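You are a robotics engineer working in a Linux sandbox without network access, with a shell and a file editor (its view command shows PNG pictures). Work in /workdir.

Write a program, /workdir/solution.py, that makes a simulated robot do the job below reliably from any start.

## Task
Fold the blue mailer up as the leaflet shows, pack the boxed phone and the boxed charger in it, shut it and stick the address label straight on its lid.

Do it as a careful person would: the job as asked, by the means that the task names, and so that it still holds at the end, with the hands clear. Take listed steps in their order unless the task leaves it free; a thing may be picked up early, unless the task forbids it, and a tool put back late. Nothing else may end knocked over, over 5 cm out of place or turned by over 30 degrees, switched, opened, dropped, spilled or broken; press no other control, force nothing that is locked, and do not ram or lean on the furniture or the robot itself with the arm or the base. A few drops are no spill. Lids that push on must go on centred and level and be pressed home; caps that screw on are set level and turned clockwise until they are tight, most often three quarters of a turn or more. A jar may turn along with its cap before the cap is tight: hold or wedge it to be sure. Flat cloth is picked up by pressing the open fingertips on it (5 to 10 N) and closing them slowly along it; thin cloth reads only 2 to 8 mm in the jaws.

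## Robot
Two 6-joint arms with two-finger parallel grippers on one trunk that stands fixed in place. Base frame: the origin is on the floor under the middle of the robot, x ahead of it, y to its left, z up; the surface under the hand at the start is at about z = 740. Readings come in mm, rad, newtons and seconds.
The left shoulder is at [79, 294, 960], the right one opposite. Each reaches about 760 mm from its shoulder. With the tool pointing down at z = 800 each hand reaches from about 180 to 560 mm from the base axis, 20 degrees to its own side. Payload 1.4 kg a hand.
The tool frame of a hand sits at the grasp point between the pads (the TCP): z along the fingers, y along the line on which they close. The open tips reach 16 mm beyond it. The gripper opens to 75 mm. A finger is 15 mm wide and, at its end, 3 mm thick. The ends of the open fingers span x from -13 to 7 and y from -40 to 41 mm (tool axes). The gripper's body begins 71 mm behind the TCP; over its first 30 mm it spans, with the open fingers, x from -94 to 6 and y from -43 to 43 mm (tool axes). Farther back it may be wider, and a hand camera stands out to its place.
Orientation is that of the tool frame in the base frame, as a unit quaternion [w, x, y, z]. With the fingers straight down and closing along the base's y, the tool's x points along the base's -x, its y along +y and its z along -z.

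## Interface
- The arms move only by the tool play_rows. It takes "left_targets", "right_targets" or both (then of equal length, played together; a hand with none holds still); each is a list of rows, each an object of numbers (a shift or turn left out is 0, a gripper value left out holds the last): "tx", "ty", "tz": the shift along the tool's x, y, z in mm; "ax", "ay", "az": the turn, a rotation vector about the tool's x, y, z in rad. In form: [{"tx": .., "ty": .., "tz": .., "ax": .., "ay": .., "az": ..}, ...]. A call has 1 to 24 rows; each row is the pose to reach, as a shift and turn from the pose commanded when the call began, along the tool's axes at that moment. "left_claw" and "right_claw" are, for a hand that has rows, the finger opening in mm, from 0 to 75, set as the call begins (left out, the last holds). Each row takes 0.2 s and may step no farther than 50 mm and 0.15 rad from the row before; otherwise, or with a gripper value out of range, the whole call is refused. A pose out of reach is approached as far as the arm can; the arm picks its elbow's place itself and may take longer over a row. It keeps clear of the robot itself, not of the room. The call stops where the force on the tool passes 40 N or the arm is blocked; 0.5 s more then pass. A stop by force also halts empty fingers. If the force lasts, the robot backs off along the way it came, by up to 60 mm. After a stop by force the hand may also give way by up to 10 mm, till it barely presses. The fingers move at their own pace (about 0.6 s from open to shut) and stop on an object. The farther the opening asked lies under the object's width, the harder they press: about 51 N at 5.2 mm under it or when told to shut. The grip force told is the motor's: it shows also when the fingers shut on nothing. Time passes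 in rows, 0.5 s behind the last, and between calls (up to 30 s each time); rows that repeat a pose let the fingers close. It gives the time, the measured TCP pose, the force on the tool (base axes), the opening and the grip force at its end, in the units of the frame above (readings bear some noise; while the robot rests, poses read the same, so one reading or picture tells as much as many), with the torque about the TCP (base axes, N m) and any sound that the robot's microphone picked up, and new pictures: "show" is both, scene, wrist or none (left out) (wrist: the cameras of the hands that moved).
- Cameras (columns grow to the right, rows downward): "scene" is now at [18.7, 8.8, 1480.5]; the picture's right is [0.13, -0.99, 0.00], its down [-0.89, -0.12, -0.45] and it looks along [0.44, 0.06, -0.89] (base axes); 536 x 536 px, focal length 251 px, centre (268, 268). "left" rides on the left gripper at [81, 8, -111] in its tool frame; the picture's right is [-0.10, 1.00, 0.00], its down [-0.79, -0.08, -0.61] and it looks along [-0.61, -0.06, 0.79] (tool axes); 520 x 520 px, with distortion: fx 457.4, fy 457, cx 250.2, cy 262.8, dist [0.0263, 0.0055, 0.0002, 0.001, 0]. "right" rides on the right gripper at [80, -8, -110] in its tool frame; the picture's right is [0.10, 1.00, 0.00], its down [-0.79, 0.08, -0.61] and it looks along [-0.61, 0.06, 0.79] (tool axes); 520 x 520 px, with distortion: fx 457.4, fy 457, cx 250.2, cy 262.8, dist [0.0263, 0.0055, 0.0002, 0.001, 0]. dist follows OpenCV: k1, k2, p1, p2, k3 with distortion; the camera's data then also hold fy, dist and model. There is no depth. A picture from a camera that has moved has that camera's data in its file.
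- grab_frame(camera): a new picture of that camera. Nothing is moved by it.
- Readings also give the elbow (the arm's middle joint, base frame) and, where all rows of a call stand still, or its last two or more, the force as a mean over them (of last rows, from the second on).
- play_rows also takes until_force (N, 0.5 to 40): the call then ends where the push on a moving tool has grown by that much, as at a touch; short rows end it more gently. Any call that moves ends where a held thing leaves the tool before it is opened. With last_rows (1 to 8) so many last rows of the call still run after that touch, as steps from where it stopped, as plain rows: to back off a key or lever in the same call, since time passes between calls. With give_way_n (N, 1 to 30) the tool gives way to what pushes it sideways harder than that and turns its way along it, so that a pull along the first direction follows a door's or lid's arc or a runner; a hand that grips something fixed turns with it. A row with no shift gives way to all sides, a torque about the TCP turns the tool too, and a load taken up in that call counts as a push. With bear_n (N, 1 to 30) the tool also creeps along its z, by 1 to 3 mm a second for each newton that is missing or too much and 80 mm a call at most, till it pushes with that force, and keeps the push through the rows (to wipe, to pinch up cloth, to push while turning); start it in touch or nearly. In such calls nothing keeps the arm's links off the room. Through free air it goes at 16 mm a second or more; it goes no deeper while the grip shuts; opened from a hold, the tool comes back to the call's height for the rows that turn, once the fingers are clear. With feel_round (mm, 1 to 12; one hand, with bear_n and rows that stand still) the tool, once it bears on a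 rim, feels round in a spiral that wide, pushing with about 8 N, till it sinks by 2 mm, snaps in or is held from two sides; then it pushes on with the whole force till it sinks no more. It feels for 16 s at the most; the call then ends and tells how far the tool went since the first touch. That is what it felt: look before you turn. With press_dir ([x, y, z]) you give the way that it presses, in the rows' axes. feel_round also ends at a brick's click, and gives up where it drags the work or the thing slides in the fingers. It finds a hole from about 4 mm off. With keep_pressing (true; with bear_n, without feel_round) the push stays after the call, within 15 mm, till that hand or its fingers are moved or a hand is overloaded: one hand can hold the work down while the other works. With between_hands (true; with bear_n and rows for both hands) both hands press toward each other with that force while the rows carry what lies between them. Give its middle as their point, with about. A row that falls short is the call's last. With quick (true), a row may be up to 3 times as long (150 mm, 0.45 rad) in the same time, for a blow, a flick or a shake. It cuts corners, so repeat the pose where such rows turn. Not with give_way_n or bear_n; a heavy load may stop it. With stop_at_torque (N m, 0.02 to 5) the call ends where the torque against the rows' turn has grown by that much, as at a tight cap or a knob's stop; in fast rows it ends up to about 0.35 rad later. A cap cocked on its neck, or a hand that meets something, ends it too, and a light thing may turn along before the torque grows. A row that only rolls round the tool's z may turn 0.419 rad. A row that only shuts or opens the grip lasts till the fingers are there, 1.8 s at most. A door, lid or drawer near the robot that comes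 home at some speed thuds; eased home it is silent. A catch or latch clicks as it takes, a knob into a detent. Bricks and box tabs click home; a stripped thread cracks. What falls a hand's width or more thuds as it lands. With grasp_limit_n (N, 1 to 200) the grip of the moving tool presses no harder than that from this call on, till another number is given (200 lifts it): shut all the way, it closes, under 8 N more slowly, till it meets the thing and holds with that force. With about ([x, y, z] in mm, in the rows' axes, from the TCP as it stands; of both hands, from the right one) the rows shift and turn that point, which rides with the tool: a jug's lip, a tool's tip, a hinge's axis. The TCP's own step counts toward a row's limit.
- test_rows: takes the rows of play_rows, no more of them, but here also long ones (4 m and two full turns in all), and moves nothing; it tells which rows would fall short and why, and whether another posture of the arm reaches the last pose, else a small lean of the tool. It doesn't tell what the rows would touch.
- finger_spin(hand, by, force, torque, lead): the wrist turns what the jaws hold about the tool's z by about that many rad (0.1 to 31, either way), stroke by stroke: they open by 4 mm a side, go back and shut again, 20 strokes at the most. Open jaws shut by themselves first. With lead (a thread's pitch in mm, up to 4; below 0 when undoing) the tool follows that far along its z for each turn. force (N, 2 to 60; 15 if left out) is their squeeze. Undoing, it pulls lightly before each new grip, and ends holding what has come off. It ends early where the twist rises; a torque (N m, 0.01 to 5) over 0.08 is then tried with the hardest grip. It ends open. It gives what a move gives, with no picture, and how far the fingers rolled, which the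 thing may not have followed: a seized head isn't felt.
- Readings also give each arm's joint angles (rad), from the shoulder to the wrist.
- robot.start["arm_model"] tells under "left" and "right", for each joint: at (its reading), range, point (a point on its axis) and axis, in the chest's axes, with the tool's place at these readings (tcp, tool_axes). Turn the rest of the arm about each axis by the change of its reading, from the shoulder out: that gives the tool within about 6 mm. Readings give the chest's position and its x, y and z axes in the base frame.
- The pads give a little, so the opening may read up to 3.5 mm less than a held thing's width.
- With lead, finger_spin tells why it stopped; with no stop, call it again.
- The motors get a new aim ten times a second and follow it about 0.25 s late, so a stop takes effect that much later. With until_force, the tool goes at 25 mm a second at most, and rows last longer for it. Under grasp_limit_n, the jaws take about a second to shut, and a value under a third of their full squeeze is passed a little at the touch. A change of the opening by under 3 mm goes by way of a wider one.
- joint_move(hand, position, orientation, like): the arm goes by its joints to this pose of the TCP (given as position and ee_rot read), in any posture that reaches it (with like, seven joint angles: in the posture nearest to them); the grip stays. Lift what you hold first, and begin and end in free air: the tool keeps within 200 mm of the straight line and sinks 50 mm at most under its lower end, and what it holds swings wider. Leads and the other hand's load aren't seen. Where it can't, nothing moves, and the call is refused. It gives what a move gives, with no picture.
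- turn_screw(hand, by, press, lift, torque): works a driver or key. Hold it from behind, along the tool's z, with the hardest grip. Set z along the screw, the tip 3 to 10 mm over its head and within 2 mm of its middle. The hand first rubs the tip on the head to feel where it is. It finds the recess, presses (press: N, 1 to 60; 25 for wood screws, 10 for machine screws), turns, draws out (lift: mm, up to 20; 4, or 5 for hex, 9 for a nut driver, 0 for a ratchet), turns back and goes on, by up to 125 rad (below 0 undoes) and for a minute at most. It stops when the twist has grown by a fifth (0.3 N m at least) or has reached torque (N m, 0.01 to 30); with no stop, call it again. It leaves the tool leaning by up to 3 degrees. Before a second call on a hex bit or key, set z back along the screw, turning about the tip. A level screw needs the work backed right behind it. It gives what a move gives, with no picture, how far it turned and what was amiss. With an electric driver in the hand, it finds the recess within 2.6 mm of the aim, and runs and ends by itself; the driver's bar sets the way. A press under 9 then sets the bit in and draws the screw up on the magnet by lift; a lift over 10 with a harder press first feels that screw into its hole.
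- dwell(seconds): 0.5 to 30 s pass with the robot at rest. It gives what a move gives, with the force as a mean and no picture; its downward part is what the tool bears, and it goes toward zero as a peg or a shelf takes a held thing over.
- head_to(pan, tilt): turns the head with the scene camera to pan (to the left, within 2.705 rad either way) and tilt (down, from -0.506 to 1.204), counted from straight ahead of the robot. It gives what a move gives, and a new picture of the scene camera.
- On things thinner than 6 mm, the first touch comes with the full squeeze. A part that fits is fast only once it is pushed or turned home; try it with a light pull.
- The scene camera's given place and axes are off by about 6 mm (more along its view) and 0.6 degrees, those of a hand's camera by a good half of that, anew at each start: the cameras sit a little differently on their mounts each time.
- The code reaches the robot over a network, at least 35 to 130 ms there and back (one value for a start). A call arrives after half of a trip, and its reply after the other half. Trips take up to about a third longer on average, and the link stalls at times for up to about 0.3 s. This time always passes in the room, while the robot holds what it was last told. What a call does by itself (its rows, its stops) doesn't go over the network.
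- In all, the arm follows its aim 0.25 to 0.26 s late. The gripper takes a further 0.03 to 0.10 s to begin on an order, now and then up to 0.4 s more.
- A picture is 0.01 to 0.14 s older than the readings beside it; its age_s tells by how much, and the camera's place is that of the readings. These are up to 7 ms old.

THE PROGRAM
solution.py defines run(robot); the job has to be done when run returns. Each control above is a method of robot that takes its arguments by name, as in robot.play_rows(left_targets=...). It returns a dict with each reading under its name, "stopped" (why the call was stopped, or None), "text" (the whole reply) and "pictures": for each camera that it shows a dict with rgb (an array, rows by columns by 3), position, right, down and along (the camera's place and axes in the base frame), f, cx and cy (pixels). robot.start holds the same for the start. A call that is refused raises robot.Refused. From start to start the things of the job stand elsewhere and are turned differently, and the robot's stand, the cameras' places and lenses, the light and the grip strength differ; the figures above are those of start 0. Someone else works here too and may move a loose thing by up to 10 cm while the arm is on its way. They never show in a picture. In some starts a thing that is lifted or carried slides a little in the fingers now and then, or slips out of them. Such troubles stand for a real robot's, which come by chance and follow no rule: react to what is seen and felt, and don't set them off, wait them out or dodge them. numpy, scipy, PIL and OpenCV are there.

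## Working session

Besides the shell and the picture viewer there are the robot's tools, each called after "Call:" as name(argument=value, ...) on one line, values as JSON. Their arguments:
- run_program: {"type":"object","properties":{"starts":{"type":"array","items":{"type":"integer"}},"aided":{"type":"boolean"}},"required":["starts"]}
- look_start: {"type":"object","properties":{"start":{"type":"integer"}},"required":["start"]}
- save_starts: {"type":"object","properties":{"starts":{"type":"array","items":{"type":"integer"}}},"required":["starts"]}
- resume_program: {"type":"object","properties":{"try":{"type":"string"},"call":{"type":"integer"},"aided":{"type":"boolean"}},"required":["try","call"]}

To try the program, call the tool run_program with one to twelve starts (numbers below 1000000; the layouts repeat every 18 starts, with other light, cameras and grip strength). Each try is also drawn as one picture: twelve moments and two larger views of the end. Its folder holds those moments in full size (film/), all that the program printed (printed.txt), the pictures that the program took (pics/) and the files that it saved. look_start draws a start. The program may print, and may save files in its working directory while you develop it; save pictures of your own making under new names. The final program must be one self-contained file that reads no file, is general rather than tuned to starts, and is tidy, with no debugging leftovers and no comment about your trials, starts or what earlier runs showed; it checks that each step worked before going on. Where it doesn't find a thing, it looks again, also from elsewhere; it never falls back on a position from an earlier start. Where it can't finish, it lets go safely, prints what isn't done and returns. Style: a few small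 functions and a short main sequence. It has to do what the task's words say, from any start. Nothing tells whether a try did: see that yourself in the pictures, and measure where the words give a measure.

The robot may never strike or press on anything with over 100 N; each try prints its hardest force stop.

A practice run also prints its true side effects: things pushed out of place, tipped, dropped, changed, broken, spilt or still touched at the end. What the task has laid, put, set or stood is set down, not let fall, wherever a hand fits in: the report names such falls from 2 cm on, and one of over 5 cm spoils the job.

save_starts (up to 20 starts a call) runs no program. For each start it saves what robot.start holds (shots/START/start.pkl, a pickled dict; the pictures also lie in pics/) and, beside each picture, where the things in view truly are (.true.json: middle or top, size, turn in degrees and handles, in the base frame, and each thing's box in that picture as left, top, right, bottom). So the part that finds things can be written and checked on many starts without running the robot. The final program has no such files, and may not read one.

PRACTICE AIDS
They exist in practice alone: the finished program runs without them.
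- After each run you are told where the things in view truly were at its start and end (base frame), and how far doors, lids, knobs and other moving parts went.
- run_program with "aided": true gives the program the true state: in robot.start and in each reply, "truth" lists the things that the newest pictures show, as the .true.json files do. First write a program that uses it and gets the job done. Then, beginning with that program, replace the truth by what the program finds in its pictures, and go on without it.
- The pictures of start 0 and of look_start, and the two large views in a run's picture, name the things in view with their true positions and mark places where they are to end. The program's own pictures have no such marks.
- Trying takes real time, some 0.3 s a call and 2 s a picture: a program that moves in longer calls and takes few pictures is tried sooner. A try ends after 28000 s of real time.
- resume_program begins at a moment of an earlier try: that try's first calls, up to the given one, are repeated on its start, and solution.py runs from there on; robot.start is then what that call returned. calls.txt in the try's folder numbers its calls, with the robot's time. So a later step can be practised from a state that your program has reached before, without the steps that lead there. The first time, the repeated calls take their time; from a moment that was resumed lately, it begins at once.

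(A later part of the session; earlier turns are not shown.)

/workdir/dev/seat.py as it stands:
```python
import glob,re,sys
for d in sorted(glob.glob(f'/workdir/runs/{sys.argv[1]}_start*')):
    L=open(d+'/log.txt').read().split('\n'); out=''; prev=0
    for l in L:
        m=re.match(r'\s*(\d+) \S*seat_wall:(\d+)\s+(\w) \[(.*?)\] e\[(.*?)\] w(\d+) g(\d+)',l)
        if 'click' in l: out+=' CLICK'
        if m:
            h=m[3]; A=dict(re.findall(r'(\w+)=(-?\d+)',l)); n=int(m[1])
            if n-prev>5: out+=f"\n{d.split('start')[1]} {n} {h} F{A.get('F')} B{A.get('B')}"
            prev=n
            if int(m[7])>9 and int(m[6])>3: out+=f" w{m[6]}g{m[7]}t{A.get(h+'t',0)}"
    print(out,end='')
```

```bash
cd /workdir; cat dev/h.py; cat dev/build.py; cat dev/ov2.sh; cat dev/sl.sh; ls dev
```

```text
# ---- dev harness (options set above: UNTIL, RESUME, TRUTH, ...)
import sys, os, pickle, time, traceback, copy
np.set_printoptions(precision=1, suppress=True, linewidth=250)
OPT = lambda k, d=None: globals().get(k, d)
LOG = open('log.txt', 'w', buffering=1)
def log(*a): print(*a, file=LOG)
AB = {'front wall':'F','back wall':'B','lid':'Lid','tuck flap':'Tk','left front ear':'lfe','right front ear':'rfe','left back ear':'lbe','right back ear':'rbe','left outer wall':'lo','left wall top':'lt','left inner wall':'li','right outer wall':'ro','right wall top':'rt','right inner wall':'ri','left lid wing':'lw','right lid wing':'rw'}
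KEY = {'front wall':'front','back wall':'back','lid':'lid','tuck flap':'tuck',**{f'{h} {a}':(b,s) for h,s in SIDE.items() for a,b in (('front ear','front ear'),('back ear','back ear'),('outer wall','outer'),('wall top','top'),('inner wall','inner'),('lid wing','wing'))}}
SHORT = {KEY[k]: v for k, v in AB.items()}
def show(A): return ' '.join(f'{SHORT[k]}={v:.0f}' for k, v in A.items() if abs(v) > 1.5)
class Spy:
    def __init__(s, robot):
        s.r, s.n, s.start, s.Refused, s.T, s.fresh, s.cell, s.clock = robot, 0, robot.start, robot.Refused, {}, {}, None, 0
        s.note(robot.start)
    def note(s, r):
        s.fresh = {t['name']: t for t in r.get('truth', [])}
        for n, t in s.fresh.items():
            if not n.startswith('blue') and n in s.T:
                a, b = (np.array(x.get('centre', x.get('top', NIL))) for x in (t, s.T[n]))
                if np.abs(a - b).max() > 8 and not (s.cell and max(a.width for a in s.cell.arms.values() if a.grip > 15 or a is s.cell.arms['left']) and any(a.grip > 15 and a.width > 30 for a in s.cell.arms.values())): log('   MOVED', s.n, n, b, '->', a, t.get('yaw'))
        s.T.update(s.fresh); s.clock = r.get('clock', s.clock)
    def __getattr__(s, name):
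        def f(**kw):
            try: r = getattr(s.r, name)(**kw)
            except s.Refused as e: s.n += 1; log('   REFUSED', s.n, name, e); raise
            s.n += 1; s.note(r); s.last = r
            extra = [l for l in r['text'].split('\n') if not l.startswith(('left_', 'right_', 'chest', 'head', 'clock', 'taken', 'stops so')) and 'joints allow' not in l]
            if extra: log('   !', s.n, extra)
            return r
        return f
    def angles(s): return {KEY[n[12:]]: t['now'] for n, t in s.T.items() if n[12:] in KEY and n.startswith('blue')}
    def pose(s):
        m = s.T.get('blue mailer')
        if not m: return None
        P, Q = [(0, 0)], [m['centre'][:2]]
        for n, p in (('front wall', (-51.6, 0)), ('back wall', (51.6, 0)), ('left outer wall', (0, 93.2)), ('right outer wall', (0, -93.2))):
            if 'blue mailer ' + n in s.fresh: P.append(p); Q.append(s.fresh['blue mailer ' + n]['pivot'][:2])
        P, Q = np.array(P, float), np.array(Q, float); a = m['yaw'] + 90; H = (P - P.mean(0)).T @ (Q - Q.mean(0))
        if len(P) > 3: a = np.degrees(np.arctan2(H[0, 1] - H[1, 0], H[0, 0] + H[1, 1]))
        return on_table(*(Q.mean(0) - turn(Z, a)[:2, :2] @ P.mean(0)), a)
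    def state(s):
        M = s.pose()
        return '' if M is None else f"M[{M[0,3]:.0f} {M[1,3]:.0f} {heading(M):.1f}]" + (f" t{s.T['blue mailer']['tilt']:.0f}" if s.T['blue mailer']['tilt'] > .5 else '') + ' ' + show(s.angles())
def caller():
    names = [f.name + ':' + str(f.lineno) for f in traceback.extract_stack() if f.name not in ('move', 'play', 'go', 'logged', '_move', 'caller', '<lambda>', 'traced') and f.filename == __file__]
    return '/'.join(n.split(':')[0] for n in names[-2:-1]) + '/' + names[-1]
_move = Rig.move
def logged(cell, paths, **kw):
    try: _move(cell, paths, **kw)
    finally:
      for hand in paths:
        a = cell.arms[hand]; dump('servo.pkl', (cell.robot.n, hand, caller(), a.goal_q, a.q, ik(hand, a.aim), a.way, a.wrench, kw, cell.robot.last[hand + '_contact_force']))
        M = inv(cell.mailer.pose); p, g = apply(M @ a.pose, 16 * Z), apply(M @ a.goal, 16 * Z)
        log(f'{cell.robot.n:3d} {caller():28s} {hand[0]} {p} e{p-g} w{a.width:.0f} g{a.grip:.0f} r{np.linalg.norm(cell.robot.last[hand+"_contact_force"]):.0f} |', cell.robot.state())
        if OPT('FILM') and any(k in caller() for k in FILM): cell.robot.grab_frame(camera='scene'); cell.robot.grab_frame(camera=hand)
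Rig.move = logged
def dump(name, data):
    with open(name, 'ab') as f: pickle.dump(data, f)
def bare(view):
    v = copy.copy(view); v.__dict__ = {k: x for k, x in view.__dict__.items() if k in ('name', 'picture', 'given', 'mount', 'q', 'way', 'camera', 'tint')}
    return v.__dict__
def pose_err(P, M): return f'[{P[0,3]-M[0,3]:.1f} {P[1,3]-M[1,3]:.1f} {heading(P)-heading(M):.1f}]'
_track = track
def track(cell, views, doubt=()):
    t = time.process_time(); rob = cell.robot; pose, A = _track(cell, views, doubt); TA, TM = rob.angles(), rob.pose()
    dump('looks.pkl', dict(n=rob.n, views=[bare(v) for v in views], pose=cell.mailer.pose, angles=dict(cell.angles), doubt=list(doubt), TA=TA, TM=TM, T=rob.T, held=cell.held, arms={h: a.shape for h, a in cell.arms.items()}))
    if TM is None: log(f'{rob.n:3d}   TRACK', pose[:2, 3], f'{heading(pose):.1f}', show(A)); return pose, A
    log(f'{rob.n:3d}   TRACK {[v.name[0] for v in views]} err', pose_err(pose, TM), ' '.join(f'{SHORT[k]}:{A[k]:.0f}/{v:.0f}' for k, v in TA.items() if abs(A[k] - v) > 3 or k in doubt), f'({time.process_time()-t:.1f}s)')
    if OPT('TRUTH'):
        A = {**A, **TA}
        if gap(pose, TM) @ [1, 100] > 9 or TRUTH > 1: pose = TM
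    return pose, A
_calibrate = calibrate
def calibrate(cell, views):
    t = time.process_time(); dump('cal.pkl', dict(views=[bare(v) for v in views], pose=cell.mailer.pose, TM=cell.robot.pose(), start=cell.robot.start))
    r = _calibrate(cell, views); TM = cell.robot.pose()
    log('    CAL', r, TM is not None and pose_err(cell.mailer.pose, TM), f'({time.process_time()-t:.1f}s)'); return r
def keep(cell, k, what):
    rob = cell.robot; cell.robot = None
    dump('states.pkl', dict(k=k, what=what, n=rob.n, cell=pickle.dumps(cell.__dict__ | dict(arms={h: a.__dict__ for h, a in cell.arms.items()}, mailer=cell.mailer.__dict__, label=cell.label.__dict__, goods=[g.__dict__ for g in cell.goods])), T=rob.T, start=rob.start if k == 0 or OPT('RESUME') else None))
    cell.robot = rob
def records(path):
    with open(path, 'rb') as f:
        while f.peek(1): yield pickle.load(f)
def restore(rob):
    global RESUME
    if isinstance(RESUME, dict): RESUME = RESUME[int(os.getcwd().split('start')[-1].split('_')[0])]
    all_ = list(records(f'/workdir/runs/{RESUME[0]}/states.pkl')); st = [s for s in all_ if s['n'] == RESUME[1]][-1]
    rob.start, rob.n, rob.T = all_[0]['start'], st['n'], st['T']; cell = Cell(rob); d = pickle.loads(st['cell'])
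    for h, a in d.pop('arms').items(): cell.arms[h].__dict__.update(a)
    for t, x in zip([cell.mailer, cell.label, *cell.goods], [d.pop('mailer'), d.pop('label'), *d.pop('goods')]): t.__dict__.update(x)
    cell.__dict__.update(d, robot=rob); return cell, st['k']
class Enough(Exception): pass
def _init(s, *a):
    Exception.__init__(s, *a); log('   TROUBLE', *a)
Trouble.__init__ = _init
_find_thing = find_thing
def find_thing(view, thing, *a):
    pose, score = _find_thing(view, thing, *a); log('      find', view.name, thing.name, pose[:3, 3], f'{heading(pose):.0f} score {score:.2f}'); return pose, score
def run(robot):
    rob = Spy(robot); t0 = time.time(); what = 'prepare'
    cell, first = restore(rob) if OPT('RESUME') else (Cell(rob), -1)
    rob.cell = cell
    try:
        if first < 0: prepare(cell)
        if OPT('experiment'): keep(cell, max(first, 0), 'exp'); log('=== exp', rob.n); experiment(cell); raise Enough
        for k, (what, *task) in enumerate(job(cell)):
            if k < first: continue
            keep(cell, k, what); log(f'=== {k} {what} (call {rob.n}, clock {rob.clock:.0f}, real {time.time()-t0:.0f}, cpu {time.process_time():.0f})', rob.state())
            if k == OPT('UNTIL'): raise Enough
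            step(cell, *task, **({'tries': TRIES} if OPT('TRIES') else {}))
        what = 'END'
    except Enough: pass
    except Exception as e:
        log(traceback.format_exc()); what += ' FAILED ' + repr(e)
        with suppress(Exception): let_go(cell)
    keep(cell, 99, 'stop'); log('=== stop', what, rob.state(), [t for n, t in rob.T.items() if 'label' in n]); print(what, rob.n, rob.state())
import sys,glob
def source(): return ''.join(open(f).read() for f in sorted(glob.glob('/workdir/src/p*.py')))
def load():
    if open('/workdir/dev/sol.py').read()==source(): sys.path.insert(0,'/workdir/dev'); import sol; return sol
    import types; m=types.ModuleType('sol'); open('/workdir/dev/sol.py','w').write(source()); sys.path.insert(0,'/workdir/dev'); import sol; return sol
if __name__=='__main__':
    s=source()
    if len(sys.argv)>1: s+='\n\n'+'\n'.join(sys.argv[2:])+'\n'+''.join(open(f'/workdir/dev/{n}.py').read() for n in sys.argv[1].split(','))
    open('/workdir/solution.py','w').write(s)
#!/bin/bash
# ov2.sh RUN [starts]: per step: first call, number of tries (TRACK lines), troubles
R=$1; shift
for d in $(if [ $# -gt 0 ]; then for s in $@; do echo /workdir/runs/${R}_start$s; done; else ls -d /workdir/runs/${R}_start*; fi); do python3 - $d <<'PY'
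import sys,re
d=sys.argv[1]; out=[]; last=None
for l in open(d+'/log.txt'):
    m=re.match(r'=== (\d+) .*\(call (\d+), clock (\d+)',l)
    if m: out.append(f'| {m[1]}@{m[2]}')
    elif 'TROUBLE' in l: out.append('T<'+re.sub(r"Trouble|stopped in row \d+ |the |\(readings.*|[()']",'',l.split('TROUBLE')[1].strip())[:44]+'>')
    elif l.startswith('=== stop'): out.append('|| '+re.sub(r'\(.*\)','',l[9:].split(' M[')[0].strip())[:60])
    elif 'TRACK' in l and out and 'approach' not in l: out[-1]+='.'
    elif 'REFUSED' in l: out.append('REFUSED')
print(d.split('_')[-1],' '.join(out))
PY
done
#!/bin/bash
# sl.sh RUN START FROM_CALL TO_CALL 'angles regex' [drop regex]: compact log of a call range, with only some angles
awk -v a=$3 -v b=$4 '($1+0>=a && $1+0<=b) || ($1=="!" && $2+0>=a && $2+0<=b)' /workdir/runs/$1_start$2/log.txt | grep -v "${6:-/travel:\|/press:\|/lift:}" | python3 -c "
import sys,re
for l in sys.stdin:
    l=re.sub(r' +',' ',l.strip()).replace('[ ','[').replace(' ]',']').replace('step/','')
    l=re.sub(r' (\w+)=-?\d+',lambda m:m.group(0) if re.fullmatch('$5',m.group(1)) else '',l)
    l=re.sub(r'(-?\d+)\.(\d?)(?=[ \]])',lambda m:str(round(float(m.group(0)))),l)
    print(l[:170])"
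__pycache__
box.py
build.py
cal.pkl
clr.py
clr2.py
ctl.py
dry.py
earopt.py
errm.py
exp.py
fine.py
fitfk.py
fits.pkl
geo.py
grid.py
h.py
holdopt.py
jumps.py
kin.py
last.sh
lay.py
lg.sh
mkcal.py
off.py
opt.py
ov.sh
ov2.sh
plan.py
pnp.pkl
raw.py
seat.py
servo.py
sl.sh
sol.py
srch.py
st.py
sub.py
sweep_back.py
t.py
t1.py
t2.py
t3.py
t4.py
t5.py
tcal.py
tcal2.py
tmpl.py
ttrack.py
tv.py
vis0.py
x_lift.py
x_probe.py
x_pry.py
x_side.py
```

```bash
cd /workdir; bash dev/ov2.sh 090; python3 dev/seat.py 090 | cut -c1-220; bash dev/sl.sh 090 2 376 441 'F|B|lo|lt|li|lfe|lbe' | cut -c1-150
```

```text
start0 | 0@60...... | 1@108.. | 2@133. | 3@149.. | 4@175....... | 5@256.. | 6@288... | 7@343. | 8@369.. | 9@399 T<side does not come off table>.. T<side does not come off table>.. T<side does not come off table>.. T<side does not come off table>. T<it does not work> || fold the left wall FAILED Trouble
start10 | 0@61......... | 1@143.. | 2@168. | 3@185. | 4@197. | 5@219.. | 6@257.. | 7@285. | 8@309.. | 9@349.............. T<it does not work> || fold the left wall FAILED Trouble
start11 | 0@60............ | 1@169.. | 2@204. | 3@220. | 4@233. | 5@255.. | 6@282.. | 7@312. | 8@339.. | 9@367. | 10@416. T<side does not come off table>..... T<it does not work> || fold the right wall FAILED Trouble
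start12 | 0@60............ | 1@164.. | 2@189. | 3@206. | 4@219. | 5@241....... | 6@321.. | 7@351. | 8@376.. | 9@404.... T<it does not work> || fold the left wall FAILED Trouble
start13 | 0@60.......... | 1@163.. | 2@188. | 3@205. | 4@218. | 5@240....... | 6@322.. | 7@350. | 8@373.. | 9@402.... T<it does not work> || fold the left wall FAILED Trouble
start15 | 0@81.... T<an arm could not reach>.. T<an arm could not reach>.. T<an arm could not reach>.. T<an arm could not reach>. T<it does not work> || start the front wall FAILED Trouble
start16 | 0@59............ | 1@175.. | 2@210......... T<it does not work> || fold the back wall FAILED Trouble
start17 | 0@59............. | 1@186.. | 2@211. | 3@227. | 4@244. | 5@276.. | 6@311.. | 7@343. | 8@366.. | 9@400. | 10@447................... T<it does not work> || fold the right wall FAILED Trouble
start2 | 0@60............. | 1@188.. | 2@213. | 3@230. | 4@243. | 5@265.. | 6@294.. | 7@322. | 8@345.. | 9@376. | 10@441.. | 11@501. | 12@530.. T<a pose lies beyond right arm>.. T<a pose lies beyond right arm>.. T<a pose lies beyond right arm>. T<it does not work> || pack the charger FAILED Trouble
start4 | 0@59.......... | 1@161.. | 2@186. | 3@202 | 4@202. | 5@224.. | 6@263.. | 7@299. | 8@323.. | 9@359. | 10@409.. | 11@458. | 12@488.. T<a pose lies beyond right arm>.. T<a pose lies beyond right arm>.. T<a pose lies beyond right arm>. T<it does not work> || pack the charger FAILED Trouble
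start7 | 0@60....... | 1@114.. | 2@139. | 3@156. | 4@169. | 5@191.. | 6@221.. | 7@251. | 8@275.. | 9@306 T<side does not come off table>.. T<side does not come off table>.... T<it does not work> || fold the left wall FAILED Trouble
start9 | 0@67.......... | 1@172.. | 2@197..... | 3@243. | 4@256. | 5@278............ | 6@416.. | 7@444.... T<it does not work> || fold the right back ear FAILED Trouble

10 376 l F82 B82 w9g19t67 w9g34t69 w9g34t69 w8g33t68 w9g19t68 w9g21t78 w9g20t79 w9g10t75 w9g33t75 w9g25t75 w9g26t75 w9g32t74
10 416 l F82 B92 w49g51t-7 w48g51t-7
10 437 l F83 B84 w53g51t-5 w53g51t-4
10 536 l F82 B84 w54g51t-7 w54g51t-5
11 394 l F83 B83 w9g12t69 w9g34t69 w9g16t69 CLICK w9g18t82 w9g17t82
11 503 r F91 B83 w45g56t0 w44g56t-7
11 515 r F90 B90 w54g45t-3 w54g55t-3
11 528 r F91 B90 w56g49t0 w56g48t0
12 432 l F83 B81
12 489 l F81 B79 w9g19t68 w8g38t63 w8g37t62 w8g37t62 w8g32t62 w8g32t62 w8g38t62 w9g10t63 w9g22t63 w9g22t68 w9g22t68 w9g40t62 w9g40t62
12 531 l F81 B91 w51g60t-14 w48g60t-19
12 553 l F81 B83 w56g60t-12 w55g60t-12
13 441 l F82 B82 w9g32t69 w9g32t69 w9g34t69 w9g34t69 w9g27t70 w9g27t70 w9g27t68 w9g27t67 w9g36t70 w9g36t70
13 480 l F91 B92 w48g54t-16 w46g54t-18
13 500 l F74 B80 w35g54t0 w35g54t-2
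13 521 l F82 B81 w59g47t15 w59g47t11
17 427 l F83 B83 w9g30t70 w9g25t70 w9g25t70 w9g14t69 CLICK w9g16t87 w9g15t87
17 498 r F81 B83
17 625 r F91 B90 w34g52t0 w33g48t0
17 672 r F91 B86 w56g50t-11 w55g49t-11
17 686 r F91 B90 w54g44t-6 w54g43t-4
2 421 l F83 B83 w8g32t67 w8g34t69 CLICK w9g10t83
2 469 r F83 B83 w9g23t70 w9g33t70 w8g35t69 w9g24t70 w9g24t70 w8g33t70 w9g24t66 w9g25t66 w9g11t69 w9g15t69 CLICK w9g18t87 w9g16t87
4 386 l F83 B84 w9g13t69 w9g35t70 w8g36t70 w9g21t69 w9g21t69 CLICK w9g23t80 w9g23t80
4 438 r F83 B83 w9g15t69 w9g35t69 w9g10t69 CLICK w9g11t84 w9g10t84
7 437 l F82 B82 w9g14t68 w8g38t70 w8g37t70 w9g28t70 w9g28t70 w8g35t69 w9g34t69 w9g35t69 w9g35t69 w9g28t68 w9g29t68
7 475 l F92 B84 w56g54t-14 w56g54t-14
376 TRACK ['s', 'l'] err [2 -1 0] ri:4/0 rt:4/-0 ro:-4/0 lbe:81/84 B:84/85 (1.7s)
379 fold_side/right_wall:1232 l [53 119 115] e[-1 -3 -7] w0 g41 r8 | M[365 36 -2] lfe=86 F=72 lbe=84 B=90
380 fold_side/right_wall:1233 l [71 162 132] e[-1 0 -6] w0 g41 r3 | M[365 36 -2] lfe=86 F=72 lbe=84 B=85
383 fold_side/right_wall:1232 l [-66 56 49] e[-2 -4 1] w0 g40 r13 | M[365 36 -2] lfe=86 F=93 lbe=84 B=85
384 fold_side/right_wall:1233 l [-87 101 60] e[-5 1 -3] w0 g41 r4 | M[365 36 -2] lfe=86 F=82 lbe=84 B=85
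388 fold_side/start_side:1259 l [-32 217 5] e[-5 -4 -5] w30 g0 r2 | M[365 36 -2] lfe=86 F=82 lbe=84 B=85
389 fold_side/start_side:1260 l [-31 207 5] e[-4 -2 2] w31 g5 r14 | M[365 36 -2] lfe=86 F=82 lbe=84 B=85
390 fold_side/start_side:1261 l [-30 180 54] e[-3 -22 3] w30 g0 r3 | M[365 36 -2] lfe=86 F=82 lbe=84 B=85
391 fold_side/start_side:1266 l [-28 198 48] e[-1 -4 -3] w30 g0 r3 | M[365 36 -2] lfe=86 F=82 lbe=84 B=85
394 fold_side/start_side:1259 l [-28 220 8] e[-2 -1 -2] w30 g0 r3 | M[365 36 -2] lfe=86 F=82 lbe=84 B=85
395 fold_side/start_side:1260 l [-27 207 5] e[0 -2 1] w31 g5 r13 | M[365 36 -2] lfe=85 F=82 lbe=84 B=85
396 fold_side/start_side:1261 l [-32 179 54] e[-4 -23 3] w30 g0 r4 | M[365 36 -2] lfe=85 F=82 lbe=84 B=85
397 fold_side/start_side:1266 l [-28 198 49] e[-1 -4 -2] w30 g0 r3 | M[365 36 -2] lfe=85 F=82 lbe=84 B=85
400 fold_side/start_side:1259 l [-31 219 5] e[-4 -1 -5] w30 g0 r4 | M[365 36 -2] lfe=85 F=82 lbe=84 B=85
401 fold_side/start_side:1260 l [-29 207 5] e[-2 -2 1] w31 g4 r13 | M[365 36 -2] lfe=85 F=82 lbe=84 B=85
402 fold_side/start_side:1261 l [-32 180 54] e[-5 -21 3] w30 g0 r2 | M[365 36 -2] lfe=85 F=82 lbe=84 B=85
403 fold_side/start_side:1266 l [-25 198 50] e[2 -3 -2] w30 g0 r4 | M[365 36 -2] lfe=85 F=82 lbe=84 B=85
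406 fold_side/start_side:1259 l [-28 220 6] e[-1 -1 -3] w30 g0 r3 | M[365 36 -2] lfe=85 F=82 lbe=84 B=85
407 fold_side/start_side:1260 l [-25 206 6] e[2 -3 2] w31 g6 r13 | M[365 35 -2] lfe=85 F=82 lbe=84 B=85
408 fold_side/start_side:1261 l [-26 197 49] e[0 -5 -2] w30 g1 r6 | M[365 35 -2] lfe=85 lt=18 F=82 li=17 lbe=84 B=85
409 fold_side/start_side:1263 l [-28 134 99] e[-1 -11 -2] w30 g0 r4 | M[365 35 -2] lfe=85 lt=8 F=82 li=17 lbe=84 B=85
410 fold_side/start_side:1264 l [-30 219 24] e[-3 -4 -8] w30 g0 r3 | M[365 35 -2] lfe=85 lt=8 F=82 li=2 lbe=84 B=85
413 fold_side/raise_side:1277 l [-20 232 1] e[-4 -3 -3] w0 g41 r1 | M[365 35 -2] lfe=85 lt=8 F=82 li=2 lbe=84 B=85
414 fold_side/raise_side:1278 l [-21 225 1] e[-5 0 -3] w0 g41 r10 | M[365 35 -2] lfe=85 lt=8 F=82 li=2 lbe=84 B=85
415 fold_side/raise_side:1279 l [-19 180 76] e[-3 -9 -4] w0 g41 r4 | M[365 35 -2] lfe=85 lo=20 lt=33 F=82 li=17 lbe=84 B=85
416 fold_side/raise_side:1280 l [-17 87 102] e[-1 -5 -3] w0 g40 r7 | M[365 35 -2] lfe=88 lo=82 lt=26 F=82 li=11 lbe=88 B=84
417 fold_side:1304 l [-17 93 90] e[-1 -6 -2] w60 g0 r3 | M[365 35 -2] lfe=90 lo=90 lt=35 F=82 li=15 lbe=90 B=84
418 fold_side:1305 l [-19 77 56] e[-3 -3 -6] w60 g0 r6 | M[365 35 -2] lfe=90 lo=90 lt=81 F=82 li=16 lbe=90 B=84
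419 fold_side:1306 l [-20 78 24] e[-4 -4 -5] w60 g0 r5 | M[365 35 -2] lfe=90 lo=90 lt=87 F=83 li=50 lbe=90 B=84
420 fold_side:1307 l [-20 82 21] e[0 -2 -5] w25 g1 r4 | M[365 35 -2] lfe=90 lo=90 lt=88 F=83 li=75 lbe=90 B=84
421 fold_side/seat_wall:1316 l [-23 84 19] e[6 -6 -2] w22 g0 r4 | M[365 35 -2] lfe=89 lo=89 lt=73 F=83 li=93 lbe=89 B=83
422 fold_side/seat_wall:1317 l [-24 89 21] e[5 -1 -9] w8 g32 r11 | M[364 35 -2] lfe=90 lo=90 lt=67 F=83 li=113 lbe=90 B=83
423 fold_side/seat_wall:1323 l [-25 88 25] e[4 -2 -5] w13 g1 r3 | M[364 35 -2] lfe=89 lo=90 lt=70 F=83 li=106 lbe=89 B=83
424 fold_side/seat_wall:1324 l [-26 89 25] e[3 -1 -5] w9 g8 r2 | M[364 35 -2] lfe=90 lo=90 lt=69 F=82 li=111 lbe=90 B=83
425 fold_side/seat_wall:1325 l [-26 90 25] e[3 0 -5] w8 g34 r1 | M[364 35 -2] lfe=90 lo=90 lt=69 F=82 li=111 lbe=90 B=83
426 fold_side/seat_wall:1323 l [-26 88 26] e[2 -2 -4] w13 g1 r5 | M[364 35 -2] lfe=89 lo=90 lt=68 F=82 li=107 lbe=89 B=83
427 fold_side/seat_wall:1324 l [-27 90 25] e[2 0 -5] w9 g9 r2 | M[364 35 -2] lfe=90 lo=90 lt=70 F=82 li=110 lbe=90 B=83
428 fold_side/seat_wall:1325 l [-27 90 25] e[2 0 -5] w9 g9 r1 | M[364 35 -2] lfe=90 lo=90 lt=70 F=82 li=110 lbe=90 B=83
! 429 ['heard: click']
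429 fold_side/seat_wall:1327 l [-24 92 4] e[5 2 -20] w9 g10 r15 | M[364 36 -2] lfe=89 lo=90 lt=83 F=83 li=97 lbe=89 B=83
430 fold_side/seat_wall:1328 l [-24 90 4] e[0 -1 1] w9 g9 r8 | M[364 36 -2] lfe=89 lo=90 lt=83 F=83 li=97 lbe=89 B=83
431 fold_side/seat_wall:1329 l [-24 94 5] e[0 4 0] w22 g0 r7 | M[364 36 -2] lfe=89 lo=90 lt=82 F=83 li=97 lbe=89 B=83
432 fold_side/seat_wall:1330 l [-37 87 77] e[0 -3 -1] w22 g0 r3 | M[364 36 -2] lfe=89 lo=90 lt=82 F=83 li=97 lbe=89 B=83
433 fold_side/seat_wall:1334 l [-17 86 77] e[-3 -4 -3] w0 g39 r5 | M[364 36 -2] lfe=89 lo=90 lt=82 F=83 li=97 lbe=89 B=83
441 TRACK ['s', 'l'] err [2 -1 0] lo:90/90 F:84/83 ri:3/0 rt:4/-0 ro:-4/1 B:81/83 (0.6s)
```

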